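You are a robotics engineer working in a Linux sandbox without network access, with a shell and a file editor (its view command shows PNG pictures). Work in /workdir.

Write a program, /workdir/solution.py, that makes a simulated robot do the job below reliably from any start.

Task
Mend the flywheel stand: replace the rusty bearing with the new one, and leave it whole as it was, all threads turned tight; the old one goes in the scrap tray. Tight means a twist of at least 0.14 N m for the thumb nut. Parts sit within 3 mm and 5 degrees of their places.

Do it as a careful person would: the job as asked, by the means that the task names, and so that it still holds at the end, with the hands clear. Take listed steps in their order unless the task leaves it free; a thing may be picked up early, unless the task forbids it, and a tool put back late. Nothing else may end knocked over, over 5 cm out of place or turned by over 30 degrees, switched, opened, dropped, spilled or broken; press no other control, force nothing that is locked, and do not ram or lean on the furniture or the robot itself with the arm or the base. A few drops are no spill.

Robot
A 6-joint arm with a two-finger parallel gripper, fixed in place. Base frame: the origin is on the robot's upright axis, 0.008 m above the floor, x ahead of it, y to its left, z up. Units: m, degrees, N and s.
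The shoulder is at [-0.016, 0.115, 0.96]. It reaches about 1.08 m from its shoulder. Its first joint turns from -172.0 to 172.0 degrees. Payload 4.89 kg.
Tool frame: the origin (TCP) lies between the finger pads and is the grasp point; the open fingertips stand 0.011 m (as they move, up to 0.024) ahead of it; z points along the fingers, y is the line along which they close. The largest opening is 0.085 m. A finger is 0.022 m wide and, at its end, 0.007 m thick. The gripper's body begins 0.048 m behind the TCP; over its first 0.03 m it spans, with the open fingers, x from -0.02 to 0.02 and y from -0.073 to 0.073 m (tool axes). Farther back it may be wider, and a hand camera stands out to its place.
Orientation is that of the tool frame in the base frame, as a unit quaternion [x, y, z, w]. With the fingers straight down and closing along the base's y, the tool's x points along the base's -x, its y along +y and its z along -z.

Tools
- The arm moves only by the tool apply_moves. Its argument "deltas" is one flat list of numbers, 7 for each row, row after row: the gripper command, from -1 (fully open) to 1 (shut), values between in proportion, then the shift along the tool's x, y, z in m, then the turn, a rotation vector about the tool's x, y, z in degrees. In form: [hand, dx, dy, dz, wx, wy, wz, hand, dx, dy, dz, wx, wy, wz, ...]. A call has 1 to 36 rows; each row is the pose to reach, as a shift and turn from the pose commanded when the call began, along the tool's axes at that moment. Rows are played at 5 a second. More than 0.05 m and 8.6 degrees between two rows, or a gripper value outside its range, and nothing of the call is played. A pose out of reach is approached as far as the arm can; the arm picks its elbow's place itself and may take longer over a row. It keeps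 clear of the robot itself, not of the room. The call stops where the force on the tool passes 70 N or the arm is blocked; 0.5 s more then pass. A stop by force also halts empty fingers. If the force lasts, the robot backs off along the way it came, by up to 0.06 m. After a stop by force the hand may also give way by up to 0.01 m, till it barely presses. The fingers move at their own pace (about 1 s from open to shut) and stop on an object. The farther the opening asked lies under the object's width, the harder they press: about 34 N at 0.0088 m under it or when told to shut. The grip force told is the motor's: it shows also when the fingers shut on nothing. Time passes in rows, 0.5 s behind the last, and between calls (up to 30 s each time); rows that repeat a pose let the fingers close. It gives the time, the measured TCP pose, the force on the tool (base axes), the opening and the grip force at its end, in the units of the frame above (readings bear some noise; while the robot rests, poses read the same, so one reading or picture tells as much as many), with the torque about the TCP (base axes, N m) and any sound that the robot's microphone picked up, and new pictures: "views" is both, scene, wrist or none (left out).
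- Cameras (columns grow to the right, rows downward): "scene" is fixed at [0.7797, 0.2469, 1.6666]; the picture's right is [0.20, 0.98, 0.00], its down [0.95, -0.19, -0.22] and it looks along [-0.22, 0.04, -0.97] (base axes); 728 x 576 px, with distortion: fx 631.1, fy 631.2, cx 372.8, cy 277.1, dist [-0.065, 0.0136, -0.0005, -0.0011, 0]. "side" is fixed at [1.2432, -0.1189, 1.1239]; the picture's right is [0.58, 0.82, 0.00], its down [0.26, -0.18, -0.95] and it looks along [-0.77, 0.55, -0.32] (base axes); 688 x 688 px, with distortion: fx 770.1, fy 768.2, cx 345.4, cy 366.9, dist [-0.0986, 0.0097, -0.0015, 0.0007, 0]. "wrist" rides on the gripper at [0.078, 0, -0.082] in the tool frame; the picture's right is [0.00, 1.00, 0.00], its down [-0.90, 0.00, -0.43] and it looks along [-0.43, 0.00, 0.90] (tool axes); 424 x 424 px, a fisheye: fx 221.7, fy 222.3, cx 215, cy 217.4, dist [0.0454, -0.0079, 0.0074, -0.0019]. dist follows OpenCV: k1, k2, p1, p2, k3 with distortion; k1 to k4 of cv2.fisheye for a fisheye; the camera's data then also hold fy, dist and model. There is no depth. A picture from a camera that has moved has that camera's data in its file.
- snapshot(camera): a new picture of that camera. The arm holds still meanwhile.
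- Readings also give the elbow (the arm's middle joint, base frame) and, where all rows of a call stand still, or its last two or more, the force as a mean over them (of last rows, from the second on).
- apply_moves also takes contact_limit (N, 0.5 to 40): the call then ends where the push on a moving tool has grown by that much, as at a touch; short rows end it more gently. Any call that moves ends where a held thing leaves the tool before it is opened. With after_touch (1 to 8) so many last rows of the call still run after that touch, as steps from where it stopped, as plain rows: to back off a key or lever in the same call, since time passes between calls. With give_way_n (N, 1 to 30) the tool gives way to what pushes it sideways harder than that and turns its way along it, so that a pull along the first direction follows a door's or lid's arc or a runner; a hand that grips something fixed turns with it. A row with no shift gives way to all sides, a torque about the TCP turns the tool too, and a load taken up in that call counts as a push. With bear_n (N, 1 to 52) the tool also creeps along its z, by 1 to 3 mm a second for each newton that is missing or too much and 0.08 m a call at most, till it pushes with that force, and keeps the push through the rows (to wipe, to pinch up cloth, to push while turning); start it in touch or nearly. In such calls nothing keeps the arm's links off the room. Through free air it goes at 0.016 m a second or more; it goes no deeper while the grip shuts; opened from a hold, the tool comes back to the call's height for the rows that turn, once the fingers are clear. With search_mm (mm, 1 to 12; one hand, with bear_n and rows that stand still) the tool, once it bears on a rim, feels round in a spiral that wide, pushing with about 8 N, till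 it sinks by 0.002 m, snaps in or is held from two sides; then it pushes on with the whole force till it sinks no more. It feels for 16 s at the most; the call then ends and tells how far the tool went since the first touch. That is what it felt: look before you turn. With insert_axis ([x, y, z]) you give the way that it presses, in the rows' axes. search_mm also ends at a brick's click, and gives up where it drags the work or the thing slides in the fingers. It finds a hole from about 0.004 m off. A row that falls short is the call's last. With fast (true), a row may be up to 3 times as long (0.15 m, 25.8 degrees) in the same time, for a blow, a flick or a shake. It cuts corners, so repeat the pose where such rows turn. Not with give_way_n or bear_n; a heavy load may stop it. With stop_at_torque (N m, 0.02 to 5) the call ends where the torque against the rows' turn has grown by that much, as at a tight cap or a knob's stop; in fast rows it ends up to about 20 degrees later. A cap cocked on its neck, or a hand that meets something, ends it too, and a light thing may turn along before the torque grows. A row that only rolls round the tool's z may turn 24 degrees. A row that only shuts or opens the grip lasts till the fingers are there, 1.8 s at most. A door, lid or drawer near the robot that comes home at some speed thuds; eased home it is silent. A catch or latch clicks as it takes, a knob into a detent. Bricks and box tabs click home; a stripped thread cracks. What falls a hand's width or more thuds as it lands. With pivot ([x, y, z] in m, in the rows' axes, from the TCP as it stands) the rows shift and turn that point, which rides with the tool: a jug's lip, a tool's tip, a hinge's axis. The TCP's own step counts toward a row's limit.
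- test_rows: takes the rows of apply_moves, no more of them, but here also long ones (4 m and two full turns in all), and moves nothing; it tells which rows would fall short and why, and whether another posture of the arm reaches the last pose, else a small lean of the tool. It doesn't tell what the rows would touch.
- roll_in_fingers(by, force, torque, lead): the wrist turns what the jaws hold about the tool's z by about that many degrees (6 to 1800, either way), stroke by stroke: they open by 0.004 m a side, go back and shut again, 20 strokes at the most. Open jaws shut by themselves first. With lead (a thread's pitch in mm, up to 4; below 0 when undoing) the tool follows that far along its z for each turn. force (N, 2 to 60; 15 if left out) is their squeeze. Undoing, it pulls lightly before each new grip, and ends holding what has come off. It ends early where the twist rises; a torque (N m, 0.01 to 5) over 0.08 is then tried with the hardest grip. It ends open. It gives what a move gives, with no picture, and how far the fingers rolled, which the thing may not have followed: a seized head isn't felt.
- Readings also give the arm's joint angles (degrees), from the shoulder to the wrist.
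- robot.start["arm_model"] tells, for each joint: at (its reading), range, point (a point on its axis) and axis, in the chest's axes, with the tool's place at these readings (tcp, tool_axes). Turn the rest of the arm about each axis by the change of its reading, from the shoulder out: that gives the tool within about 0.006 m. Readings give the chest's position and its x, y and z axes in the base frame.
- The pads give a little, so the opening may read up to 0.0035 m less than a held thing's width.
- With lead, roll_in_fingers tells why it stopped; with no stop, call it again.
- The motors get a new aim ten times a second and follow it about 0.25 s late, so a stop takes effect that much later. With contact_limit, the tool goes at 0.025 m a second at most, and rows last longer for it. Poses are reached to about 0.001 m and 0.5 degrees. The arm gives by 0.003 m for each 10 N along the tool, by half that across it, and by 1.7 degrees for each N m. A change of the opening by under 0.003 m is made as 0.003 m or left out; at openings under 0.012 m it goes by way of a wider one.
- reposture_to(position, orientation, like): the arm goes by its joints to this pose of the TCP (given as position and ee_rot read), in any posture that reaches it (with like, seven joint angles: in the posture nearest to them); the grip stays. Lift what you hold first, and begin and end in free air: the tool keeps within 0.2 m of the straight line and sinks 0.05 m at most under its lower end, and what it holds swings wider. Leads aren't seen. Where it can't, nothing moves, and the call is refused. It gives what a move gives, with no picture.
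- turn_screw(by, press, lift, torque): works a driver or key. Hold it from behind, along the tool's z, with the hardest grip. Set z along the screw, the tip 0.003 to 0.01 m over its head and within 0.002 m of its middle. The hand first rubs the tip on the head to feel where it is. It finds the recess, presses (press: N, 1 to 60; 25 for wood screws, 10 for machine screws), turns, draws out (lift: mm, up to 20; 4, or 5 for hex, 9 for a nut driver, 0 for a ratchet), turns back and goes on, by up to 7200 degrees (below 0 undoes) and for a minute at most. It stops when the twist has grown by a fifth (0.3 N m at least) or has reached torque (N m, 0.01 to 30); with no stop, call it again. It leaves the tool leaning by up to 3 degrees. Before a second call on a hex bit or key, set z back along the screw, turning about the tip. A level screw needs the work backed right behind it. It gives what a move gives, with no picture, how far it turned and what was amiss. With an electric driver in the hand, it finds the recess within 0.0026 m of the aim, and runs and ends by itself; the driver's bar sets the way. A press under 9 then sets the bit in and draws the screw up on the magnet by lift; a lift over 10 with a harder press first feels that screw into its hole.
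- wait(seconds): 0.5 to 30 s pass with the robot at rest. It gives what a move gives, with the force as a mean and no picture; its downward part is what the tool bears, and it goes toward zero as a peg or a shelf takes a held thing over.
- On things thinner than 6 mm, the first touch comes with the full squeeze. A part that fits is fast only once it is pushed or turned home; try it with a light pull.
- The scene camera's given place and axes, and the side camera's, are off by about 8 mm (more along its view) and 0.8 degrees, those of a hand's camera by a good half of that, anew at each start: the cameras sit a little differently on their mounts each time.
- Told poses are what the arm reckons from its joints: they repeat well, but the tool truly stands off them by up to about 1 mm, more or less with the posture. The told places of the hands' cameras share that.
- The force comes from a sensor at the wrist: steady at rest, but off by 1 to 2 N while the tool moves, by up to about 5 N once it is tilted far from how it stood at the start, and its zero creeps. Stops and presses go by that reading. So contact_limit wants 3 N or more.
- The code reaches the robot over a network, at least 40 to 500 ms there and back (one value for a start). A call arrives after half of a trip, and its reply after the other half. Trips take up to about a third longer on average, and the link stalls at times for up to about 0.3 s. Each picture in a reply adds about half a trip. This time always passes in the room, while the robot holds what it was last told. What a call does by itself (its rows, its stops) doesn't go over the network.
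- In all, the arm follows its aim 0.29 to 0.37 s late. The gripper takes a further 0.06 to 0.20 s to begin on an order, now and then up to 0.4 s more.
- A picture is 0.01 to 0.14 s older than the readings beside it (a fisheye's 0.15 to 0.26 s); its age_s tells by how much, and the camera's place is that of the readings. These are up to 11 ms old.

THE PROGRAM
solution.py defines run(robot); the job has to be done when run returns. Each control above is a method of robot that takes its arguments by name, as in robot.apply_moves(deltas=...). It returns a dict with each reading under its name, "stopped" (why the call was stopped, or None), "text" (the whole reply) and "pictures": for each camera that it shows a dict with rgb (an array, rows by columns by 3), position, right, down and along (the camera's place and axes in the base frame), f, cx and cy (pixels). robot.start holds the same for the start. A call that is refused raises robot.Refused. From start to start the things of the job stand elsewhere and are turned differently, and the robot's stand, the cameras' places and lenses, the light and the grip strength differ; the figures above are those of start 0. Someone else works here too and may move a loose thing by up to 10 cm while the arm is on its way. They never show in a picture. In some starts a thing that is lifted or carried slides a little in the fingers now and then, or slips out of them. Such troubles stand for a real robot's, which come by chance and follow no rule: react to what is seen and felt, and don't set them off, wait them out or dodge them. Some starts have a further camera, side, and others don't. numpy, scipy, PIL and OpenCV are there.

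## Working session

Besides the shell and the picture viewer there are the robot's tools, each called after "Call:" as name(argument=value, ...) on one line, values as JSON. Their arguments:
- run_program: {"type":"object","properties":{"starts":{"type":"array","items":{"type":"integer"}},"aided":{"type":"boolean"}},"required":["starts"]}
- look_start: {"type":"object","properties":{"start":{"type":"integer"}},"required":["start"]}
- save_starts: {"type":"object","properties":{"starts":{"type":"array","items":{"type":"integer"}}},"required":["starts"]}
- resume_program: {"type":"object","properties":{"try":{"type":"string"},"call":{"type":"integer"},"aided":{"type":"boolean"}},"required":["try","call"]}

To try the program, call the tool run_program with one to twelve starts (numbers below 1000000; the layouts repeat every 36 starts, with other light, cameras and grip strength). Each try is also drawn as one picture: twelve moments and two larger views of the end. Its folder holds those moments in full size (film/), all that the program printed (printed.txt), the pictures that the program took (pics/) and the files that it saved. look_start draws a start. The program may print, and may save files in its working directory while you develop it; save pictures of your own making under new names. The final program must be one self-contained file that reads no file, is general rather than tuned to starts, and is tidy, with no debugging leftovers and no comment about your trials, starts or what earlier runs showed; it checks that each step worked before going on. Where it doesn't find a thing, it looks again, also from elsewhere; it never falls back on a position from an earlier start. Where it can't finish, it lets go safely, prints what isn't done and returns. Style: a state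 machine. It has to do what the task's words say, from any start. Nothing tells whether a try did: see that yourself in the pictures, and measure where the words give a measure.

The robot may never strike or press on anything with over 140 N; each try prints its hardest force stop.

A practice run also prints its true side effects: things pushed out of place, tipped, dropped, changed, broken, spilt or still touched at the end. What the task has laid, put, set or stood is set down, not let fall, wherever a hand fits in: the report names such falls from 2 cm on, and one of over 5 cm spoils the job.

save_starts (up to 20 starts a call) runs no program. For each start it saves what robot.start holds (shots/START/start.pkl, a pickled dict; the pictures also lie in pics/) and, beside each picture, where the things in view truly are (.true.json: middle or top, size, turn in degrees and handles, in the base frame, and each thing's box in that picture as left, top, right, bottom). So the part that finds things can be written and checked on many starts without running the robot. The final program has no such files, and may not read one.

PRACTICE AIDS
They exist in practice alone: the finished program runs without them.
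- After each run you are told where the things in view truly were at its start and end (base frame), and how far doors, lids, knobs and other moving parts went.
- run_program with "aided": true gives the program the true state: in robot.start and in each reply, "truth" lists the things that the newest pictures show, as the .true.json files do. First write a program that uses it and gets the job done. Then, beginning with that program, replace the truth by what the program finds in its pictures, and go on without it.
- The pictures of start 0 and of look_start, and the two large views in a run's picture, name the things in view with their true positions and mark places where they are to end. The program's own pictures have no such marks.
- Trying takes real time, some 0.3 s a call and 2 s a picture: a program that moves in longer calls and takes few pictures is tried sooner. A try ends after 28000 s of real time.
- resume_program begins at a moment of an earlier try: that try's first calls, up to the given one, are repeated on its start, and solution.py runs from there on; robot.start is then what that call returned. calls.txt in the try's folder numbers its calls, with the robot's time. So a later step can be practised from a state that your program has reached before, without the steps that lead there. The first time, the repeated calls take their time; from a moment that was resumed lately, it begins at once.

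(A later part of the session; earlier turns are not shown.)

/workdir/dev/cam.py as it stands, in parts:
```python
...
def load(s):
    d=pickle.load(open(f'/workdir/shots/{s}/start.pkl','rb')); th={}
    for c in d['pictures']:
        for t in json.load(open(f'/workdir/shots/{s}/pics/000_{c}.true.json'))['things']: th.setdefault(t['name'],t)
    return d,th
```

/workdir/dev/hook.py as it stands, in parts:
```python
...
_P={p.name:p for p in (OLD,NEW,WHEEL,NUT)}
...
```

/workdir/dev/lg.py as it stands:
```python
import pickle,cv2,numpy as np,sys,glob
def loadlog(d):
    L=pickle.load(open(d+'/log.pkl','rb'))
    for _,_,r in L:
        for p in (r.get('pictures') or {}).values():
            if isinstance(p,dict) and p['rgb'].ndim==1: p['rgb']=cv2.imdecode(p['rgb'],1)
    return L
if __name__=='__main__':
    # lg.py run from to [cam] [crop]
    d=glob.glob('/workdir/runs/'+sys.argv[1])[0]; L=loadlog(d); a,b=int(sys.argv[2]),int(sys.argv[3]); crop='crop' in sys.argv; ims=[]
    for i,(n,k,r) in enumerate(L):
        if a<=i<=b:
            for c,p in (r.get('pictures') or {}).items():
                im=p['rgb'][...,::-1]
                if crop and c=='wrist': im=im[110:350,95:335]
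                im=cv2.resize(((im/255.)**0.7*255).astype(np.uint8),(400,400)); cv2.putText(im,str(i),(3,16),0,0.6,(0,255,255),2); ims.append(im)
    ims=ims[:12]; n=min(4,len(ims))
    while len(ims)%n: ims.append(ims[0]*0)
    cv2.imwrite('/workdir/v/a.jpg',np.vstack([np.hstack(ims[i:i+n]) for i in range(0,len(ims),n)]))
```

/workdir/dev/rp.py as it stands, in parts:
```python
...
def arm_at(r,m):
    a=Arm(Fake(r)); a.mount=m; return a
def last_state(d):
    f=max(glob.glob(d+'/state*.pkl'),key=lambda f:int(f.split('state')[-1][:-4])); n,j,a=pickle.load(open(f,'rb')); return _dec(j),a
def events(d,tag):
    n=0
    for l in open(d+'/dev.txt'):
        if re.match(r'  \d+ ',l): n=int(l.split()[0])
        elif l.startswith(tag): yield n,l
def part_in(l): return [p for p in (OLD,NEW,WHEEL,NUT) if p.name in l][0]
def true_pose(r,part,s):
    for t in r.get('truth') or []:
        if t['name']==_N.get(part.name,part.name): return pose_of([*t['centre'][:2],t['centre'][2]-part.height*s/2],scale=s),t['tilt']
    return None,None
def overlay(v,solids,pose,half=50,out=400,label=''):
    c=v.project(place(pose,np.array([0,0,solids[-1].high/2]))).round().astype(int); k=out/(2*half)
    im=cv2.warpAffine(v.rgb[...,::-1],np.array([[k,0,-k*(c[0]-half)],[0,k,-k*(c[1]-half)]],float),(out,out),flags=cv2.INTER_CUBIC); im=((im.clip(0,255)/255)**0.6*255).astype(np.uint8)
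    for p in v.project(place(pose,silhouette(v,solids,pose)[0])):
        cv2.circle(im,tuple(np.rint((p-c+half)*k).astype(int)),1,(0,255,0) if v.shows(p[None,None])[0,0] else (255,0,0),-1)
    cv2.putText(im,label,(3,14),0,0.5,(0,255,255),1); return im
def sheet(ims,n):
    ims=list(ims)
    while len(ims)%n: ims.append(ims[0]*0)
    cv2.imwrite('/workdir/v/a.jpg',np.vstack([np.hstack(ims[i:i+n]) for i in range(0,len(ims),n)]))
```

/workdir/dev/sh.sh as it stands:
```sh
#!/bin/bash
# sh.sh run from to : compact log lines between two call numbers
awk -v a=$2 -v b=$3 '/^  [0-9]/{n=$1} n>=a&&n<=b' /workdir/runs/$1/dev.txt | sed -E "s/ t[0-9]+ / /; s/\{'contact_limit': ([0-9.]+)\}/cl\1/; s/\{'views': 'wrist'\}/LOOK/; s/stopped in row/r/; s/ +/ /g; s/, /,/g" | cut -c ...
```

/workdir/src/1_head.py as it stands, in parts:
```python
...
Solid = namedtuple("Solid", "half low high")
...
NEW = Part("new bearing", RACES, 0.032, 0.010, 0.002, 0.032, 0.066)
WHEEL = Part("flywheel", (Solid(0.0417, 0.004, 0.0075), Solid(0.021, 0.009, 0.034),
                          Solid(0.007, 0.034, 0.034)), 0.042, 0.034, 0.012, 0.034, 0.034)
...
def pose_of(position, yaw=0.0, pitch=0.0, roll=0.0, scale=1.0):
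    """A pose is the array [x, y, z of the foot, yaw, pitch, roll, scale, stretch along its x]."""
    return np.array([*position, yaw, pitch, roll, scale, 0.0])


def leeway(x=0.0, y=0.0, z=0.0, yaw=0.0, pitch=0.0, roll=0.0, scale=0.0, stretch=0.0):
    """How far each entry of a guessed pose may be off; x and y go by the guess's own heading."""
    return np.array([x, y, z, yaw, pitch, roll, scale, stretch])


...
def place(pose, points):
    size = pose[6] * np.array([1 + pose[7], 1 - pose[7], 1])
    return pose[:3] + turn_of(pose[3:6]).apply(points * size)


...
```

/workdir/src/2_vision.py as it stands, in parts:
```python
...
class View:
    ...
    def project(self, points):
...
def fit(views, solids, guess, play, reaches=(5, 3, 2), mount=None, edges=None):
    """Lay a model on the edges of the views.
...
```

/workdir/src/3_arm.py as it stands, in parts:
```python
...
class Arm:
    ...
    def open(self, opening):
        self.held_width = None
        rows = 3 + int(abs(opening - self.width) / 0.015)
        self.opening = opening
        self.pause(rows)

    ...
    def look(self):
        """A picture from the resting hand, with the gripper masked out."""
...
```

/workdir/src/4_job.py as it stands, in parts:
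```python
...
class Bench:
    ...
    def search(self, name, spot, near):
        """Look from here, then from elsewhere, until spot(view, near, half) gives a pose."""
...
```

```bash
cd /workdir && dev/sh.sh 014_start0 30 225 150 | grep -vE '^(#|!!)' | cut -c1-135 | awk 'NR<=200'
```

```text
 30 mv2 [812.1 402.3 886.7] [19. -0.2 -0.3] j6 0.2 F [-0.1,-0.2,-0.1] Tz 0.0 w14.4 0.1 
 31 mv7 [812.2 402.2 886.5] [19. -0.1 -0.4] j6 0.2 F [-0.21,-0.02,-0.23] Tz 0.0 w84.8 0.1 
 32 mv6 [702.3 561.5 952.5] [31.9 0.1 -0.3] j6 0.2 F [0.0,-0.7,-0.2] Tz -0.01 w84.8 0.1 
 33 mv2 LOOK [702.5 561.2 952.5] [31.9 0.1 -0.1] j6 0.2 F [0.17,-0.96,-0.04] Tz -0.02 w84.8 0.0 
 34 mv11 [884.1 222.3 950.4] [6.2 0.1 0.1] j6 -0.2 F [0.2,-0.2,0.6] Tz 0.01 w84.8 0.2 
 35 mv2 LOOK [884. 222.7 950.4] [6.2 0.1 0. ] j6 -0.1 F [-0.01,0.45,0.75] Tz 0.0 w84.8 0.0 
 36 mv6 [811.5 402.3 952.3] [19. -0.1 -0. ] j6 0.1 F [-0.8,-0.4,-0.2] Tz 0.01 w84.8 0.1 
 37 mv2 LOOK [811.6 402. 952.5] [19. -0.2 0.2] j6 0.1 F [-0.26,-0.54,0.07] Tz 0.0 w84.8 0.0 
== take off the nut call 37 real 61
 38 mv2 [812. 402.3 886.7] [19. -0. 0.2] j6 0.1 F [-0.3,0.2,0.1] Tz 0.0 w84.8 0.0 
 39 mv2 LOOK [811.9 402.4 886.9] [19. -0.2 0.2] j6 0.1 F [-0.17,0.24,0.15] Tz 0.01 w84.8 0.0 
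 40 mv7 [811.9 402.4 886.8] [19.3 -0.2 0.2] j6 -0.4 F [-0.22,0.15,0.38] Tz 0.0 w14.4 0.0 
 41 mv1 [812. 402.2 882.5] [18.9 0.2 -0.3] j6 0.3 F [0.3,0.2,0.2] Tz 0.02 w14.4 0.0 
 42 mv1 [813. 402.3 875.6] [18.9 -0. 0.2] j6 0.1 F [0.5,-0.1,0.1] Tz 0.01 w14.4 0.1 
 43 mv1 [811.6 402.7 872.1] [18.9 -0. 0.2] j6 0.2 F [0.5,0.1,0.5] Tz 0.0 w14.4 0.1 
 44 mv13 cl4.0 [811.6 402.2 857.7] [18.9 0.2 -0.2] j6 0.3 F [-0.3,-0.3,0.8] Tz 0.01 w14.4 0.1 r 11: TOUCH
 45 mv1 [811.9 402.3 869.7] [19.3 0. -0.2] j6 -0.2 F [0.0,-0.3,0.2] Tz 0.01 w14.4 0.0 
 46 mv4 [811.9 402.3 870. ] [19.3 0. -0.2] j6 -0.3 F [0.03,-0.44,0.26] Tz 0.01 w41.3 0.1 
 47 mv1 [812.1 403. 873.2] [18.9 0. -0.2] j6 0.3 F [-0.3,-0.1,-0.5] Tz 0.0 w41.5 0.0 
 48 mv1 [811.5 402.1 866. ] [19.5 -0.2 0.2] j6 -0.4 F [-0.4,-0.1,-0.3] Tz -0.01 w41.5 0.0 
 49 mv1 [813.4 402.7 861.7] [18.9 0. -0.2] j6 0.3 F [-0.1,0.2,0.6] Tz 0.0 w41.5 0.0 
 50 mv6 cl5 [811.2 402.3 846.1] [18.9 0. -0.2] j6 0.3 F [-0.2,-0.5,0.7] Tz 0.02 w41.3 0.0 
 51 roll_in_fingers {'by': -1800,'lead': -1.25,'force': 30,'torque': 0.5} [812.2 402.2 849.4] [169.2 -0.2 0.1] j6 -150.1 F [0.07,-0.25,
 52 roll_in_fingers {'by': -1800,'lead': -1.25,'force': 30,'torque': 0.5} [812.5 401.9 852.5] [169. 0.4 -0.5] j6 -150.0 F [0.35,-0.33,0
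 53 roll_in_fingers {'by': -1800,'lead': -1.25,'force': 30,'torque': 0.5} [812.6 402. 858.1] [169.1 -0. -0.5] j6 -150.1 F [0.3,0.2,-0.3
 54 mv6 [812.6 402. 858. ] [169.1 -0. -0.5] j6 -150.1 F [0.22,0.15,-0.15] Tz 0.02 w28.1 34.1 
 55 mv2 LOOK [812.6 402. 858. ] [169.1 -0. -0.5] j6 -150.1 F [0.19,0.12,-0.14] Tz 0.02 w28.1 33.4 
 56 mv3 cl30 [812.4 402.1 868.5] [169.1 -0. -0.5] j6 -150.1 F [0.2,-0.8,0.2] Tz -0.01 w28.1 33.5 
== park the nut call 56 real 274
 57 mv2 [812.6 402.1 887.1] [169.1 -0. -0.5] j6 -150.1 F [0.1,-0.5,-0.2] Tz 0.0 w28.1 33.6 
 58 mv20 [716.8 327.9 886.6] [23.3 -0.2 -0.2] j6 -7.2 F [0.4,-0.6,0.5] Tz 0.01 w28.1 33.9 
 59 mv2 [711.9 323.7 886.8] [15.9 0.2 0.1] j6 -0.1 F [0.1,0.3,0.2] Tz 0.01 w28.1 33.7 
 60 mv4 [712.4 324.4 813.8] [15.7 -0.2 -0.1] j6 0.2 F [0.0,-0.2,0.1] Tz 0.01 w28.1 33.9 
 61 mv15 cl4.0 [712.6 324. 780.4] [15.7 -0.2 -0.1] j6 0.1 F [-0.2,-0.2,1.1] Tz 0.02 w28.1 33.9 r 15: TOUCH
 62 mv3 [712.7 324. 780.4] [15.7 -0.2 -0.1] j6 0.1 F [0.04,-0.31,0.54] Tz 0.03 w32.9 0.0 
 63 mv9 [712.3 323.8 886.8] [15.7 -0.2 -0.1] j6 0.1 F [-0.4,-0.3,0.3] Tz -0.01 w32.9 0.1 
== take off the flywheel call 63 real 291
 64 mv4 [812.6 402.7 887. ] [19.3 0.5 0.2] j6 -0.2 F [0.5,0.5,-0.1] Tz 0.0 w32.9 0.1 
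 65 mv2 LOOK [812.3 402.4 886.9] [19.3 0.4 0.3] j6 -0.2 F [0.34,0.56,0.18] Tz 0.01 w32.9 0.0 
 66 mv4 [812.3 402.4 886.8] [19.3 0.4 0.3] j6 -0.2 F [0.36,0.55,0.2] Tz 0.01 w52.8 0.1 
 67 mv2 [812.6 402.5 854. ] [18.8 -0.3 -0.2] j6 0.4 F [-0.5,-0.5,0.7] Tz 0.02 w52.8 0.1 
 68 mv1 [812.5 402.5 848.1] [19.3 0.1 0.1] j6 -0.2 F [-0.9,-0.1,0.4] Tz 0.02 w52.8 0.1 
 69 mv1 [811.5 402.4 842.8] [19.3 0.2 0.2] j6 -0.2 F [0.3,-0.1,0.2] Tz 0.03 w52.8 0.1 
 70 mv9 cl5 [812.3 402.2 817.5] [18.6 -0.3 -0.2] j6 0.4 F [0.0,-0.3,0.5] Tz 0.01 w52.8 0.1 
 71 mv6 [812.3 402.3 817.6] [18.6 -0.3 -0.1] j6 0.4 F [-0.2,-0.14,0.61] Tz 0.01 w39.1 33.7 
 72 mv2 LOOK [812.3 402.3 817.6] [18.6 -0.3 -0.1] j6 0.4 F [-0.25,-0.02,0.64] Tz 0.02 w39.1 33.7 
 73 mv15 cl30 [812.7 402. 874.8] [18.6 -0.3 -0.2] j6 0.4 F [-0.3,-0.3,-4.8] Tz 0.01 w39.1 33.7 
== park the flywheel call 73 real 312
 74 mv2 [812.7 402.2 886.8] [18.6 -0.3 -0.2] j6 0.4 F [0.0,-0.5,-5.0] Tz 0.0 w39.1 34.2 
 75 mv6 [916.7 252.1 886.7] [ 7.7 -0.4 -0.1] j6 0.1 F [0.1,-0.3,-4.1] Tz 0.0 w39.1 33.6 
 76 mv4 [916.3 252.8 820.8] [ 7.8 -0.1 -0. ] j6 0.0 F [0.0,-0.6,-4.4] Tz 0.0 w39.1 33.9 
 77 mv15 cl4.0 [915.9 252.4 785.8] [ 7.8 -0.1 -0.1] j6 0.0 F [-0.9,-0.4,-1.5] Tz 0.01 w39.1 34.0 r 15: TOUCH
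 78 mv3 [915.8 252.3 785.8] [ 7.8 -0.1 -0.1] j6 0.0 F [-0.51,-0.7,0.25] Tz 0.01 w43.7 0.0 
 79 mv9 [915.5 251.9 886.9] [ 7.8 -0.1 -0.1] j6 0.0 F [0.7,-0.2,0.0] Tz -0.01 w43.7 0.1 
== pull the rusty bearing call 79 real 325
 80 mv6 [811. 401.9 887. ] [19.2 -0.4 0.1] j6 -0.2 F [0.4,-0.3,0.1] Tz 0.01 w43.7 0.2 
 81 mv2 LOOK [811.1 401.8 886.8] [19.2 -0.4 0.2] j6 -0.2 F [0.61,-0.51,-0.02] Tz 0.01 w43.7 0.2 
 82 mv3 [811.1 401.8 886.9] [19.2 -0.4 0.2] j6 -0.2 F [0.65,-0.53,-0.04] Tz 0.01 w43.7 0.0 
 83 mv3 [812.3 401.7 830.5] [19.3 0.2 0.3] j6 -0.3 F [-0.2,-0.7,0.8] Tz 0.0 w43.7 0.1 
 84 mv1 [812.2 401.8 824.7] [19.2 -0. -0.5] j6 -0.1 F [-0.3,0.1,0.1] Tz 0.01 w43.7 0.1 
 85 mv1 [812.6 402.8 819.5] [18.6 -0.2 0.1] j6 0.4 F [0.0,-0.3,0.1] Tz 0.02 w43.7 0.0 
 86 mv5 cl5 [811.9 401.9 807.8] [19.2 0.2 0.3] j6 -0.2 F [-0.3,-0.1,1.0] Tz 0.02 w43.7 0.1 
 87 mv6 [811.9 401.9 808. ] [19.2 0.2 0.3] j6 -0.2 F [-0.44,-0.36,0.95] Tz 0.02 w30.0 33.6 
 88 mv2 LOOK [811.9 401.9 808. ] [19.2 0.2 0.3] j6 -0.2 F [-0.37,-0.43,1.02] Tz 0.02 w30.0 33.9 
 89 mv15 cl30 [811.7 401.9 866.2] [19.2 0.2 0.3] j6 -0.2 F [0.2,-0.2,-0.1] Tz -0.01 w30.0 34.1 
== scrap the rusty bearing call 89 real 342
 90 mv2 [811.5 401.7 886.9] [19.2 0.2 0.3] j6 -0.2 F [-0.4,-0.4,-0.5] Tz 0.0 w30.0 33.9 
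 91 mv5 [660.1 476.3 886.2] [28.2 0.3 -0.1] j6 0.1 F [-0.1,-0.5,-0.5] Tz 0.0 w30.0 34.0 
 92 mv2 LOOK [660.4 476.1 886.1] [28.2 0.3 -0.1] j6 0.1 F [-0.1,-0.55,-0.62] Tz 0.01 w30.0 33.8 
 93 mv2 LOOK [660.4 476.1 886.2] [28.2 0.3 -0.1] j6 0.1 F [-0.11,-0.53,-0.65] Tz 0.01 w30.0 34.1 
 94 mv12 [638.7 464.9 887.6] [-55.5 0.1 -0.1] j6 83.9 F [-0.1,-0.4,0.3] Tz 0.01 w30.0 33.6 
 95 mv4 [638.9 464.9 816.3] [-55.5 0.1 0.5] j6 83.9 F [0.2,-0.1,0.4] Tz 0.01 w30.0 33.9 
 96 mv15 cl4.0 [638.7 465.3 781.8] [-55.9 0.1 -0.2] j6 84.4 F [-0.1,-0.1,0.8] Tz 0.02 w30.0 33.9 r 15: TOUCH
 97 mv3 [638.7 465.3 781.8] [-55.9 0.1 -0.2] j6 84.4 F [-0.17,-0.19,0.44] Tz 0.01 w34.8 0.1 
 98 mv9 [637.9 464.6 886.7] [-55.9 0.1 -0.2] j6 84.4 F [0.1,-0.1,-0.7] Tz 0.0 w34.8 0.1 
== fetch the new bearing call 98 real 361
 99 mv6 [638. 464.6 886.7] [-55.9 0.1 -0.2] j6 84.4 F [0.01,-0.23,-0.8] Tz 0.0 w85.2 0.0 
 100 mv9 [831.6 225.6 886.2] [ 6.5 0.2 -0.1] j6 0.1 F [-0.2,0.1,0.1] Tz -0.01 w85.2 0.0 
 101 mv2 LOOK [831.5 225.8 886.2] [ 6.5 0.1 -0.1] j6 0.2 F [-0.06,-0.07,-0.02] Tz -0.01 w85.2 0.1 
 102 mv2 [834.8 176.4 886.9] [ 3.6 -0. 0.3] j6 -0.5 F [0.0,-0.6,0.3] Tz 0.02 w85.2 0.1 
 103 mv2 LOOK [834.8 176.5 886.9] [ 3.6 -0. 0.2] j6 -0.5 F [-0.11,-0.24,-0.03] Tz 0.02 w85.2 0.0 
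 104 mv5 [834.8 176.5 886.9] [ 3.1 -0. 0.2] j6 0.0 F [0.14,0.09,0.09] Tz 0.02 w43.7 0.0 
 105 mv5 [835. 175.4 800.7] [ 3.1 -0. 0.2] j6 -0.1 F [0.0,-0.7,0.3] Tz 0.0 w43.7 0.1 
 106 mv1 [834.6 176.7 793.8] [ 3. 0.1 -0.3] j6 0.2 F [-0.6,-0.2,0.0] Tz 0.03 w43.7 0.0 
 107 mv1 [833. 175.6 789.6] [ 3.6 -0. 0.3] j6 -0.6 F [0.1,-0.2,-0.1] Tz 0.03 w43.7 0.1 
 108 mv5 cl5 [834.7 176.4 777.6] [ 3. -0.3 -0.4] j6 0.2 F [0.0,-0.5,0.4] Tz 0.02 w43.7 0.0 
 109 mv6 [834.7 176.4 777.9] [ 3. -0.4 -0.4] j6 0.2 F [0.17,-0.67,0.59] Tz 0.02 w30.0 33.9 
 110 mv2 LOOK [834.7 176.4 777.9] [ 3. -0.4 -0.4] j6 0.2 F [0.23,-0.6,0.66] Tz 0.02 w30.0 33.6 
== put on the new bearing call 110 real 377
 111 mv10 [835.8 176. 886.7] [ 3. -0.3 -0.4] j6 0.2 F [0.2,0.0,-0.8] Tz -0.02 w30.0 33.7 
 112 mv7 [812.3 402.2 887.8] [19.2 -0.4 0.1] j6 -0.1 F [-0.1,-0.4,-0.5] Tz 0.03 w30.0 33.5 
 113 mv2 LOOK [812.3 402.1 887.4] [19.1 -0.4 0.1] j6 0.0 F [0.09,-0.37,-0.2] Tz 0.01 w30.0 34.2 
 114 mv2 LOOK [812.3 402.1 887.5] [19.1 -0.4 0.1] j6 0.0 F [0.05,-0.37,-0.17] Tz 0.02 w30.0 34.4 
 115 mv1 [812. 402. 868.2] [19.1 -0.4 0.1] j6 0.0 F [-0.6,-0.1,-0.3] Tz 0.03 w30.0 33.6 
 116 mv1 [812.5 403.1 861.9] [19.1 -0.4 0.1] j6 0.0 F [-0.6,-0.4,-0.1] Tz 0.03 w30.0 34.1 
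 117 mv1 [812.3 401.9 858. ] [19.1 -0.4 0.1] j6 -0.1 F [0.1,-0.2,0.2] Tz 0.02 w30.0 33.7 
 118 mv13 cl12 [812.4 401.8 837.8] [19.1 -0.4 0.1] j6 -0.1 F [0.7,0.2,-5.1] Tz 0.03 w30.0 34.4 r 13: TOUCH
 119 mv3 [812.4 401.8 837.8] [19.1 -0.4 0.1] j6 -0.1 F [-0.16,-0.31,-0.28] Tz 0.03 w34.8 0.1 
 120 mv5 [812.6 401.9 889.4] [19.1 -0.5 0. ] j6 -0.1 F [0.0,-0.3,0.0] Tz -0.01 w34.8 0.0 
== press the new bearing home call 120 real 396
 121 mv1 [811.4 402.3 886.2] [19.1 -0.4 0.1] j6 0.0 F [-0.1,0.0,0.2] Tz 0.01 w34.8 0.1 
 122 mv2 LOOK [811.4 402.3 886.2] [19.1 -0.4 0.1] j6 0.0 F [-0.22,0.0,0.25] Tz 0.01 w34.8 0.1 
 123 mv4 [811.4 402.3 886.2] [19.1 -0.4 0.1] j6 0.0 F [-0.25,0.0,0.23] Tz 0.01 w16.1 0.1 
 124 mv1 [812.8 401.8 870.6] [19.1 0.3 -0.2] j6 0.0 F [-0.2,-0.4,0.4] Tz 0.03 w16.1 0.0 
 125 mv1 [811.7 402.1 863.2] [19.1 -0.1 0.3] j6 -0.1 F [-0.5,-0.6,0.6] Tz 0.02 w16.1 0.0 
 126 mv1 [812. 403.2 860.2] [19.1 -0.3 -0.5] j6 0.2 F [-0.3,-0.5,0.1] Tz 0.02 w16.1 0.0 
 127 mv13 cl4.0 [812.4 402.4 845.3] [19.1 0.3 -0.2] j6 0.0 F [-0.8,-0.3,1.1] Tz 0.03 w16.1 0.1 r 11: TOUCH
 128 mv1 [811.9 402.1 857.4] [19.1 0.3 -0.2] j6 0.0 F [0.1,0.1,0.5] Tz 0.0 w16.1 0.2 
 129 mv2 [812.3 402.4 853.2] [19.1 0.2 -0.2] j6 0.0 F [-0.5,-0.1,-0.2] Tz 0.02 w16.1 0.1 
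 130 mv2 [812. 402. 849.] [19.1 0.2 -0.2] j6 0.0 F [-0.2,0.1,0.2] Tz 0.02 w16.1 0.0 
 131 mv2 [812. 402.2 845.3] [19.1 0.2 -0.2] j6 0.0 F [-0.3,-0.1,0.5] Tz 0.03 w16.1 0.1 
 132 mv2 [812. 402.2 845.3] [19.1 0.2 -0.2] j6 0.0 F [-2.1,-0.9,7.3] Tz 0.02 w16.1 0.1 
 133 mv2 [812.1 402.3 843.9] [19.1 0.2 -0.2] j6 0.0 F [-3.1,-0.8,11.8] Tz 0.02 w16.1 0.0 
 134 mv2 [812. 402.3 840.8] [19.1 0.2 -0.2] j6 0.0 F [-2.7,-1.2,13.7] Tz 0.01 w16.1 0.1 
 135 mv2 [812.2 402.4 836.7] [19.1 0.2 -0.2] j6 0.0 F [-2.4,-1.2,14.4] Tz 0.01 w16.1 0.0 
 136 mv2 [812. 402.4 832.7] [19.1 0.2 -0.2] j6 0.0 F [-2.2,-1.2,14.0] Tz 0.02 w16.1 0.0 
 137 mv2 [812.1 402.5 828.4] [19.1 0.2 -0.2] j6 0.0 F [-2.4,-0.6,14.3] Tz 0.0 w16.1 0.0 
 138 mv2 [811.9 402.2 824.5] [19.1 0.2 -0.2] j6 0.0 F [-1.9,-0.9,13.5] Tz 0.01 w16.1 0.1 
 139 mv2 [811.9 402.3 820.8] [19.1 0.2 -0.2] j6 0.0 F [-1.6,-0.7,13.7] Tz 0.02 w16.1 0.1 
 140 mv2 [812.1 402.5 817.1] [19.1 0.2 -0.2] j6 0.0 F [-3.1,-1.1,14.5] Tz 0.02 w16.1 0.0 
 141 mv2 [811.9 402.6 815.7] [19.1 0.2 -0.2] j6 0.0 F [-4.5,-2.5,19.6] Tz 0.03 w16.1 0.6 
 142 mv2 [811.8 402.6 815.6] [19.1 0. -0.1] j6 0.0 F [-6.3,-2.6,25.2] Tz 0.03 w16.3 1.1 
 143 mv9 [812. 402.3 840.9] [19.1 0.2 -0.2] j6 0.0 F [0.1,-0.3,-0.5] Tz -0.01 w16.1 0.1 
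== fetch the flywheel call 143 real 425
 144 mv7 [812.2 402. 840.9] [19.1 0.1 0.1] j6 -0.1 F [0.03,-0.78,-0.42] Tz -0.01 w85.2 0.1 
 145 mv4 [812. 401.9 887. ] [19.1 0.1 0.1] j6 -0.1 F [-0.1,-0.5,-0.2] Tz -0.01 w85.2 0.0 
 146 mv4 [908.6 301.3 887.4] [10.8 0.1 0.2] j6 0.2 F [-0.6,-0.9,0.4] Tz 0.0 w85.2 0.0 
 147 mv2 LOOK [908.5 301.5 887.3] [10.8 0.1 0.2] j6 0.1 F [-0.35,-0.52,0.43] Tz 0.0 w85.2 0.0 
 148 mv2 [915.5 252.1 887.3] [ 7.7 -0.1 -0.4] j6 0.1 F [0.1,-0.5,-0.4] Tz 0.0 w85.2 0.1 
 149 mv2 LOOK [915.4 252.2 887.1] [ 7.8 -0.1 -0.4] j6 0.1 F [-0.11,-0.38,-0.46] Tz 0.0 w85.2 0.2 
 150 mv5 [915.4 252.2 887.1] [ 7.8 -0.1 -0.4] j6 0.1 F [-0.08,-0.43,-0.5] Tz -0.01 w52.4 0.0 
 151 mv4 [915.6 252.2 822.2] [ 7.8 -0.1 0.1] j6 0.0 F [-0.7,-0.8,0.1] Tz 0.01 w52.4 0.0 
 152 mv1 [916.1 251.5 815.5] [ 7.8 -0.1 0.1] j6 -0.1 F [0.1,0.2,0.3] Tz 0.0 w52.4 0.1 
 153 mv1 [915.4 251.5 810.9] [ 7.8 0.4 -0.2] j6 0.1 F [0.2,0.1,-0.6] Tz 0.02 w52.4 0.0 
 154 mv9 cl5 [916. 252. 786.5] [ 7.7 -0.4 0.1] j6 0.0 F [0.0,-0.6,0.0] Tz 0.01 w52.4 0.0 
 155 mv6 [915.9 252.1 786.6] [ 7.8 -0.4 0.2] j6 0.0 F [-0.43,-0.6,0.32] Tz 0.01 w39.1 33.5 
 156 mv2 LOOK [915.9 252. 786.6] [ 7.7 -0.4 0.2] j6 0.0 F [-0.9,-0.27,0.4] Tz 0.02 w39.1 33.8 
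== put on the flywheel call 156 real 441
 157 mv9 [915.9 252.4 886. ] [ 7.8 -0.2 0.1] j6 0.0 F [0.1,-0.9,-5.0] Tz 0.0 w39.1 34.1 
 158 mv6 [812.6 402.7 886.8] [18.8 -0.3 -0.2] j6 0.3 F [-0.3,-0.9,-5.1] Tz 0.02 w39.1 33.9 
 159 mv2 LOOK [812.8 402.6 887.2] [18.8 -0.2 -0.2] j6 0.3 F [-0.38,-0.88,-5.09] Tz 0.01 w39.1 33.9 
 160 mv2 LOOK [812.8 402.7 887.2] [18.8 -0.2 -0.2] j6 0.3 F [-0.43,-0.84,-5.07] Tz 0.01 w39.1 33.9 
 161 mv1 [812.8 402.6 876.5] [19.3 -1.3 0.1] j6 -0.3 F [0.2,-0.6,-4.3] Tz -0.01 w39.1 33.7 
 162 mv1 [813.9 402.3 868.7] [19.3 -1.4 0.2] j6 -0.3 F [-0.2,-0.4,-4.4] Tz 0.02 w39.1 33.7 
 163 mv1 [813.3 402.8 865. ] [18.8 -1.1 -0.3] j6 0.4 F [-0.3,0.0,-4.8] Tz 0.02 w39.1 33.7 
 164 mv27 cl12 [812.7 402.3 818.3] [18.8 -1. -0.1] j6 0.3 F [-0.7,-0.6,-2.3] Tz 0.04 w39.1 33.7 r 27: TOUCH
 165 mv3 [812.7 402.3 818.3] [19.3 -1.1 0.1] j6 -0.2 F [-0.33,-0.72,-0.34] Tz 0.02 w43.7 0.0 
 166 mv6 [812.6 402.1 886.6] [19.3 -1.1 0.1] j6 -0.2 F [-0.2,-0.2,-0.4] Tz 0.0 w43.7 0.0 
== align the flywheel call 166 real 463
 167 mv1 [812.1 401.7 887.1] [18.8 -0.1 -0. ] j6 0.3 F [-0.7,-0.3,0.5] Tz 0.01 w43.7 0.1 
 168 mv2 LOOK [812.2 401.6 886.8] [18.8 -0. 0.1] j6 0.2 F [-0.37,-0.42,0.15] Tz 0.01 w43.7 0.1 
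 169 mv2 LOOK [812.2 401.6 886.8] [18.8 -0. 0.1] j6 0.2 F [-0.39,-0.38,0.12] Tz 0.01 w43.7 0.0 
== fetch the nut call 169 real 466
 170 mv5 [812.2 401.6 886.8] [18.8 -0. 0.1] j6 0.2 F [-0.4,-0.37,0.17] Tz 0.0 w85.2 0.0 
 171 mv4 [699.2 372.2 886.7] [19.8 -0.1 -0.4] j6 0.1 F [-0.8,-0.8,-0.3] Tz 0.0 w85.2 0.0 
 172 mv2 LOOK [699.5 372. 887. ] [19.8 0.1 -0.3] j6 0.1 F [-0.5,-0.89,-0.06] Tz 0.01 w85.2 0.0 
 173 mv2 [712.9 323.4 886.5] [15.9 -0.1 0.2] j6 -0.1 F [-0.1,-0.2,-0.3] Tz 0.01 w85.2 0.0 
 174 mv2 LOOK [712.9 323.6 886.4] [15.7 -0.1 0.2] j6 0.0 F [-0.41,-0.11,0.0] Tz 0.01 w85.2 0.0 
 175 mv5 [712.9 323.6 886.4] [15.7 -0.1 0.2] j6 0.0 F [-0.4,-0.09,-0.02] Tz 0.01 w41.5 0.1 
 176 mv4 [712.5 325. 806.9] [15.7 -0.1 0.2] j6 0.1 F [0.1,-1.1,0.2] Tz 0.01 w41.5 0.2 
 177 mv1 [712.5 323.9 799.8] [15.7 0.2 -0.3] j6 0.2 F [0.0,-0.6,0.1] Tz 0.02 w41.5 0.1 
 178 mv1 [712.2 323.8 794.9] [16.2 -0.1 0.2] j6 -0.5 F [-1.0,-0.7,-0.3] Tz 0.01 w41.5 0.1 
 179 mv6 cl5 [712.6 324. 779.3] [15.7 0. -0.3] j6 0.2 F [-0.4,-0.5,0.0] Tz 0.02 w41.5 0.1 
 180 mv6 [712.6 324. 779.3] [15.7 0. -0.3] j6 0.2 F [-0.4,-0.51,0.11] Tz 0.02 w28.1 34.4 
 181 mv2 LOOK [712.6 324. 779.3] [15.7 0. -0.3] j6 0.2 F [-0.39,-0.52,0.18] Tz 0.02 w28.1 34.1 
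== put on the nut call 181 real 480
 182 mv9 [711.9 323.5 886.5] [15.7 0. -0.3] j6 0.2 F [-0.1,-0.4,-0.2] Tz -0.01 w28.1 33.8 
 183 mv4 [812.5 401.8 887.2] [18.9 0.1 0.4] j6 0.1 F [-0.2,-0.5,-0.5] Tz 0.03 w28.1 33.3 
 184 mv2 LOOK [812.5 401.8 887.3] [18.9 0.1 0.4] j6 0.1 F [-0.67,-0.19,0.11] Tz 0.01 w28.1 33.5 
 185 mv2 LOOK [812.5 401.8 887.4] [18.9 0.1 0.4] j6 0.1 F [-0.67,-0.2,0.11] Tz 0.01 w28.1 34.3 
 186 mv1 [813.6 402.6 870.1] [19.5 0.2 -0.1] j6 -0.3 F [-0.4,-0.7,-0.5] Tz 0.0 w28.1 33.6 
 187 mv1 [812.8 402.5 863.8] [18.8 -0.1 -0.2] j6 0.4 F [-0.5,-0.9,-0.5] Tz 0.01 w28.1 33.8 
 188 mv1 [812.6 402.5 859.5] [19.3 0.1 0.4] j6 -0.4 F [0.9,-0.7,-0.5] Tz 0.01 w28.1 33.7 
 189 mv8 cl4 [812.3 402.4 855.2] [19.3 0.1 0.4] j6 -0.4 F [0.0,-0.8,0.1] Tz 0.02 w28.1 33.6 r 5: TOUCH
 190 mv1 [812.5 402.4 859.5] [19.3 0.1 0.4] j6 -0.4 F [0.5,-0.6,-0.5] Tz 0.0 w28.1 34.0 
 191 mv8 cl4 [811.7 402.3 851.8] [18.8 0.4 -0.2] j6 0.3 F [0.2,-0.1,0.4] Tz 0.02 w28.1 33.8 r 6: TOUCH
 192 mv3 [812.7 402.1 851.9] [18.8 -0.2 -0.4] j6 0.3 F [-0.65,-0.46,0.26] Tz 0.03 w32.9 0.0 
 193 mv3 [812.5 401.9 886.7] [18.8 -0.2 -0.4] j6 0.3 F [0.3,-0.9,0.3] Tz -0.01 w32.9 0.1 
== tighten the nut call 193 real 499
 194 mv1 [812.8 402.8 886.7] [19.3 0.1 0.2] j6 -0.3 F [-0.2,-0.3,-0.5] Tz 0.01 w32.9 0.0 
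 195 mv2 LOOK [812.8 402.7 886.8] [19.3 0.1 0.2] j6 -0.3 F [-0.25,-0.27,-0.44] Tz 0.0 w32.9 0.1 
 196 mv4 [812.8 402.7 886.7] [19.3 0.1 0.2] j6 -0.3 F [-0.23,-0.31,-0.43] Tz 0.01 w13.9 0.1 
 197 mv1 [812.9 401.9 883.8] [19.3 0.1 0.2] j6 -0.4 F [0.3,-1.1,0.0] Tz 0.0 w13.9 0.1 
 198 mv1 [811.7 402.1 875.4] [19.3 -0.1 -0.4] j6 -0.1 F [0.0,-0.1,0.1] Tz 0.01 w13.9 0.0 
 199 mv1 [813. 402.4 871.2] [19.3 0.2 -0.1] j6 -0.2 F [0.3,-0.6,0.0] Tz 0.01 w13.9 0.1 
 200 mv12 cl4.0 [812.4 402.6 863.9] [19.3 0.2 -0.1] j6 -0.2 F [0.5,-0.3,0.5] Tz 0.0 w13.9 0.1 r 7: TOUCH
 201 mv1 [812.2 402.4 875.9] [19.3 0.2 -0.1] j6 -0.2 F [-0.2,-0.4,0.1] Tz 0.0 w13.9 0.1 
 202 mv4 [812.3 402.3 876. ] [19.5 -0.1 0.3] j6 -0.4 F [-0.17,-0.21,0.01] Tz 0.01 w40.8 0.0 
 203 mv1 [812.3 402.1 878.8] [18.8 0.2 -0.1] j6 0.3 F [0.2,-0.6,-0.2] Tz -0.01 w40.8 0.1 
 204 mv1 [812.3 402.3 872.9] [19.3 -0.2 -0.3] j6 -0.2 F [-0.1,-0.3,0.4] Tz 0.01 w40.8 0.1 
 205 mv1 [812.4 402.5 868. ] [18.8 0.2 -0.1] j6 0.3 F [0.2,-0.6,0.2] Tz 0.0 w40.8 0.1 
 206 mv6 cl5 [812.4 402.3 852. ] [19.5 0.1 0.4] j6 -0.4 F [0.3,-0.3,0.5] Tz 0.01 w40.8 0.1 
 207 roll_in_fingers {'by': 1800,'lead': 1.25,'force': 20,'torque': 0.2} [812. 402.5 849.4] [-130.5 -0.2 0.8] j6 149.9 F [-0.42,-0.88,-
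 208 roll_in_fingers {'by': 1800,'lead': 1.25,'force': 20,'torque': 0.2} [812.4 403.1 846.6] [-131. 0.1 0.7] j6 150.3 F [-0.46,-0.61,0.
 209 roll_in_fingers {'by': 1800,'lead': 1.25,'force': 20,'torque': 0.2} [812.1 402.4 845.1] [-0.7 -0.6 -0.5] j6 20.0 F [0.19,-0.53,0.4
 210 mv6 [812.1 402.4 845.1] [-0.7 -0.6 -0.5] j6 20.0 F [0.27,-0.41,0.55] Tz 0.0 w28.1 33.5 
 211 mv21 {'stop_at_torque': 0.26} [812.2 402.4 845.1] [-10.1 -0.5 -0.4] j6 29.4 F [-0.5,-0.1,0.6] Tz -0.24 w28.3 33.8 r 12: the torque
 212 mv3 [812.2 402.3 845.1] [-9.8 -0.6 -0.4] j6 29.0 F [-0.19,-0.12,0.41] Tz 0.0 w39.1 0.0 
 213 mv4 [812.2 402.4 887.1] [-9.8 -0.6 -0.4] j6 29.0 F [-0.6,-0.4,0.2] Tz -0.01 w39.1 0.0 
 214 mv4 [812. 402.5 886.9] [19.1 0. -0.2] j6 0.1 F [-0.1,-0.9,0.2] Tz -0.01 w39.1 0.0 
```

```bash
cd /workdir && cat > dev/t7.py <<'E'
from rp import *
import sys
pairs=[]
for d in sorted(sum([glob.glob('/workdir/runs/'+g) for g in sys.argv[1:]],[])):
    L=loadlog(d); j,a=last_state(d); s=j['stand'][6]; prev=None
    for n,l in events(d,'# held'):
        p=part_in(l); off=np.array(re.search(r'\[(.*?)\]',l).group(1).split(),float)/1000; pitch=float(re.search(r'pitch (\S+)',l).group(1))
        arm=arm_at(L[n][2],a['mount'])
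        fresh=len(L[n-1][1].get('deltas',[]))==42
        if fresh: prev=(p,off,pitch,n,L[n][2]); continue
        if prev and prev[0] is p: pairs.append((d[-7:],p.name,prev[1],prev[2],s,a['mount'],prev[3],prev[4],n,L[n][2]))
pickle.dump(pairs,open('/workdir/dev/pairs.pkl','wb')); print(len(pairs))
E
cd dev && python t7.py '012_*' '014_*' && cat > t8.py <<'E'
from rp import *
pairs=pickle.load(open('pairs.pkl','rb')); ims=[]
for d,name,off,pitch,s,m,n0,r0,n1,r1 in pairs:
    p=_P[name]; out=[]; tr=[]
    for r in (r0,r1):
        arm=arm_at(r,m); v=arm.look(); pose=pose_of(arm.position+arm.turn.apply(off),arm.angles[0],arm.angles[1]-pitch,arm.angles[2],s)
        fs=[fit([v],p.solids,pose-leeway(z=z),leeway(0.001,0.0005,0.002,pitch=3),(3,2,1.5)) for z in (0,0.003,0.006,0.009)]
        f=max(fs,key=lambda f:f.quality); px=v.project(place(f.pose,np.array([0,0,p.height])))
        out.append((px,[round(x.quality,2) for x in fs],f))
        t,tilt=true_pose(r,p,s); tr.append(None if t is None else np.r_[arm.turn.inv().apply(t[:3]-arm.position)*1000,tilt])
        if p is NEW: ims.append(overlay(v,p.solids,f.pose,42,260,d))
    print(d,name[:6],n0,n1,'px',(out[1][0]-out[0][0]),np.array(out[0][1])*100,np.array(out[1][1])*100,'true',None if tr[0] is None or tr[1] is None else tr[1]-tr[0])
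sheet(ims,6)
E
python t8.py
```

```text
27Traceback (most recent call last):
  File "/workdir/dev/t8.py", line 4, in <module>
    p=_P[name]; out=[]; tr=[]
      ^^
NameError: name '_P' is not defined. Did you mean: 'UP'?
```

```bash
cd /workdir/dev && echo "PARTS=_P; dec=_dec; NAMES=_N" >> rp.py && sed -i 's/_P\[name\]/PARTS[name]/' t8.py && python t8.py
```

```text
_start9 rusty  84 89 px [-0.2  0.6] [71. 70. 38. 27.] [76. 74. 34. 28.] true [-0.1 -1.1 -0.6  0. ]
_start9 new be 105 109 px [-0.2 -0.2] [89. 56. 33. 34.] [88. 59. 33. 36.] true [ 0.5  0.3 -0.3  0. ]
_start9 flywhe 148 152 px [-0.1 -1.1] [79. 79. 35. 30.] [64. 67. 33. 36.] true [ 0.3 -0.6 -0.3  0. ]
_start9 thumb  176 180 px [-0.2 -0.1] [74. 72. 19. 27.] [86. 91. 27. 36.] true [ 0.3 -0.1 -0.3  1. ]
_start0 rusty  88 93 px [0.1 0.2] [69. 70. 41. 38.] [72. 74. 37. 37.] true [ 0.3 -0.4  0.8  0. ]
_start0 new be 110 114 px [0.  0.1] [87. 35. 39. 33.] [82. 50. 38. 38.] true [ 0.4 -0.1 -0.6  0. ]
_start0 flywhe 156 160 px [ 0.2 -0.2] [78. 77. 40. 37.] [79. 79. 42. 41.] true [ 0.9 -0.8  0.4  0. ]
_start0 thumb  181 185 px [0.1 0.4] [75. 75. 27. 28.] [86. 86. 23. 34.] true [ 0.4  0.8 -0.1  1. ]
_start1 rusty  88 93 px [0.1 0.6] [71. 69. 41. 34.] [88. 81. 35. 43.] true [-0.5  0.3 -0.2  1. ]
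_start1 new be 110 114 px [ 0.5 -3. ] [81. 44. 44. 47.] [69. 79. 80. 50.] true [ 0.3  0.4 -3.6  2. ]
_start1 new be 110 128 px [ 0.1 -2.9] [81. 44. 44. 47.] [84. 86. 62. 41.] true [ 0.4 -0.2 -3.9  4. ]
_start1 flywhe 171 175 px [-0.  -0.5] [80. 67. 34. 37.] [74. 75. 31. 35.] true [-0.7  0.5 -0.4  0. ]
_start1 thumb  198 202 px [-0.1  0. ] [80. 79. 11. 25.] [84. 82. 17. 22.] true [ 0.2 -0.  -0.8  0. ]
_start1 thumb  198 215 px [-0.1  0.1] [80. 79. 11. 25.] [83. 81. 18. 26.] true [ 0.8 -0.2 -0.2  0. ]
start14 rusty  88 97 px [-0.1 -0.1] [59. 57. 43. 35.] [68. 69. 44. 39.] true [ 0.1  0.2 -0.   0. ]
start14 new be 114 118 px [-0.1 -0. ] [82. 37. 37. 35.] [79. 37. 33. 32.] true [-0.5  0.5  1.1  0. ]
start14 flywhe 178 182 px [-0.1 -1.3] [79. 79. 41. 40.] [74. 71. 41. 41.] true [-0.  -0.2  0.9  0. ]
start14 thumb  215 219 px [0.3 0.2] [74. 74. 21. 30.] [77. 77. 24. 32.] true [ 0.4 -0.2  0.5  0. ]
start16 rusty  119 124 px [0.1 0.3] [65. 65. 41. 33.] [78. 77. 38. 37.] true None
start16 new be 141 145 px [0. 0.] [91. 42. 39. 35.] [88. 44. 33. 39.] true None
start16 flywhe 208 212 px [ 0.2 -0.7] [76. 77. 39. 36.] [71. 69. 39. 35.] true [-0.2 -0.1  0.   0. ]
start16 thumb  247 251 px [0.  0.3] [81. 82. 31. 36.] [84. 82. 20. 30.] true None
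_start8 rusty  89 94 px [-0.2  0.4] [66. 66. 33. 27.] [86. 89. 29. 35.] true [ 0.1 -0.2 -0.8  0. ]
_start8 new be 111 115 px [-0.2 -0.1] [87. 88. 45. 34.] [83. 82. 48. 50.] true [ 0.1 -0.   0.1  1. ]
_start8 flywhe 160 164 px [-0.1 -1.8] [74. 73. 41. 32.] [70. 75. 36. 36.] true [-0.6  0.7 -0.8  0. ]
_start8 thumb  197 201 px [-0.3 -0.1] [74. 74. 23. 24.] [93. 91. 21. 31.] true [-0.5 -0.2  0.3  1. ]
_start8 thumb  197 214 px [-0.2  0. ] [74. 74. 23. 24.] [95. 93. 16. 32.] true [-0.3 -0.3 -0.5  0. ]
```

View /workdir/v/a.jpg

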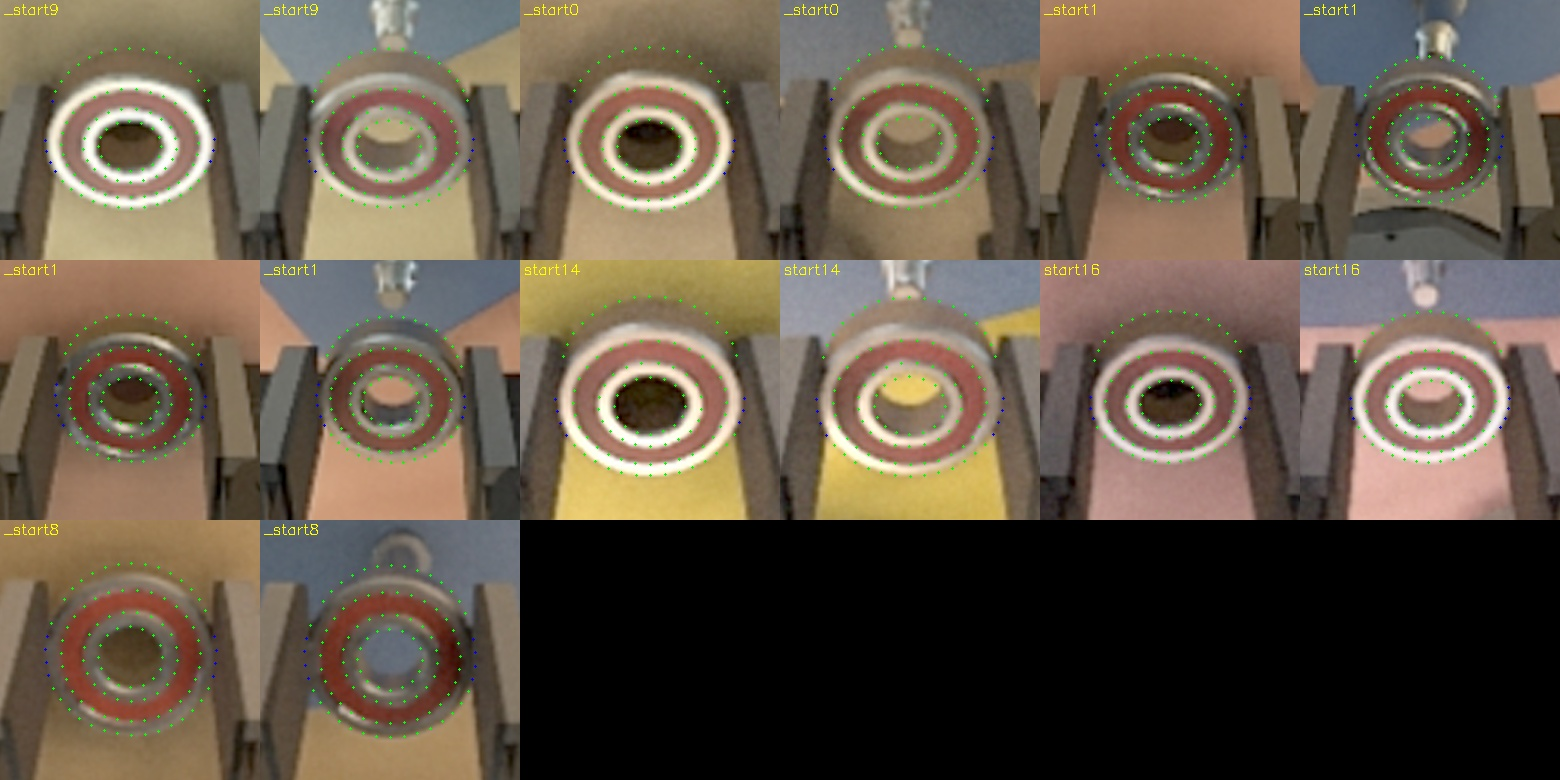

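```bash
cd /workdir/dev && cat > t9.py <<'E'
from rp import *
pairs=pickle.load(open('pairs.pkl','rb')); ims=[]
M={'flywheel':[WHEEL.solids,(Solid(0.0417, 0.004, 0.0075), Solid(0.021, 0.009, 0.034),Solid(0.0206,0.034,0.034),Solid(0.0068,0.034,0.034)),(Solid(0.0208,0.034,0.034),Solid(0.0068,0.034,0.034))]}
for d,name,off,pitch,s,m,n0,r0,n1,r1 in pairs:
  if name not in M: continue
  res=[]
  for k,sol in enumerate(M[name]):
    p=PARTS[name]; out=[]
    for r in (r0,r1):
        arm=arm_at(r,m); v=arm.look(); pose=pose_of(arm.position+arm.turn.apply(off),arm.angles[0],arm.angles[1]-pitch,arm.angles[2],s)
        fs=[fit([v],sol,pose-leeway(z=z),leeway(0.001,0.0005,0.002,pitch=3),(3,2,1.5)) for z in (0,0.003,0.006,0.009)]
        f=max(fs,key=lambda f:f.quality); px=v.project(place(f.pose,np.array([0,0,p.height])))
        out.append((px,f.quality,f))
        if k==1 and len(ims)<8 and d[-1] in '8946': ims.append(overlay(v,sol,f.pose,80,390,d))
    res.append('%s q%.2f %.2f dp%.1f'%(out[1][0]-out[0][0],out[0][1],out[1][1],out[1][2].pose[4]-out[0][2].pose[4]))
  print(d,*res,sep=' | ')
sheet(ims,4)
E
python t9.py
```

```text
_start9 | [-0.1 -1.1] q0.79 0.67 dp-1.0 | [-0.1 -1.5] q0.81 0.76 dp-3.3 | [-0.2 -1.6] q0.69 0.90 dp-2.7
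_start0 | [ 0.2 -0.2] q0.78 0.79 dp0.7 | [ 0.1 -1.3] q0.79 0.84 dp-1.7 | [ 0.1 -1.4] q0.65 0.83 dp-2.0
_start1 | [-0.  -0.5] q0.80 0.75 dp-0.2 | [0.1 0.1] q0.88 0.83 dp1.2 | [0.2 0.1] q1.00 0.86 dp0.1
start14 | [-0.1 -1.3] q0.79 0.74 dp-1.1 | [-0.1  0.2] q0.85 0.81 dp1.4 | [-0.1  0.1] q0.82 0.87 dp0.4
start16 | [ 0.2 -0.7] q0.77 0.71 dp-0.5 | [ 0.3 -1.3] q0.79 0.75 dp-1.8 | [ 0.2 -0. ] q0.68 0.67 dp-0.2
_start8 | [-0.1 -1.8] q0.74 0.75 dp-0.7 | [-0.1 -1. ] q0.80 0.80 dp0.7 | [-0.1 -1.1] q0.91 0.89 dp-0.7
```

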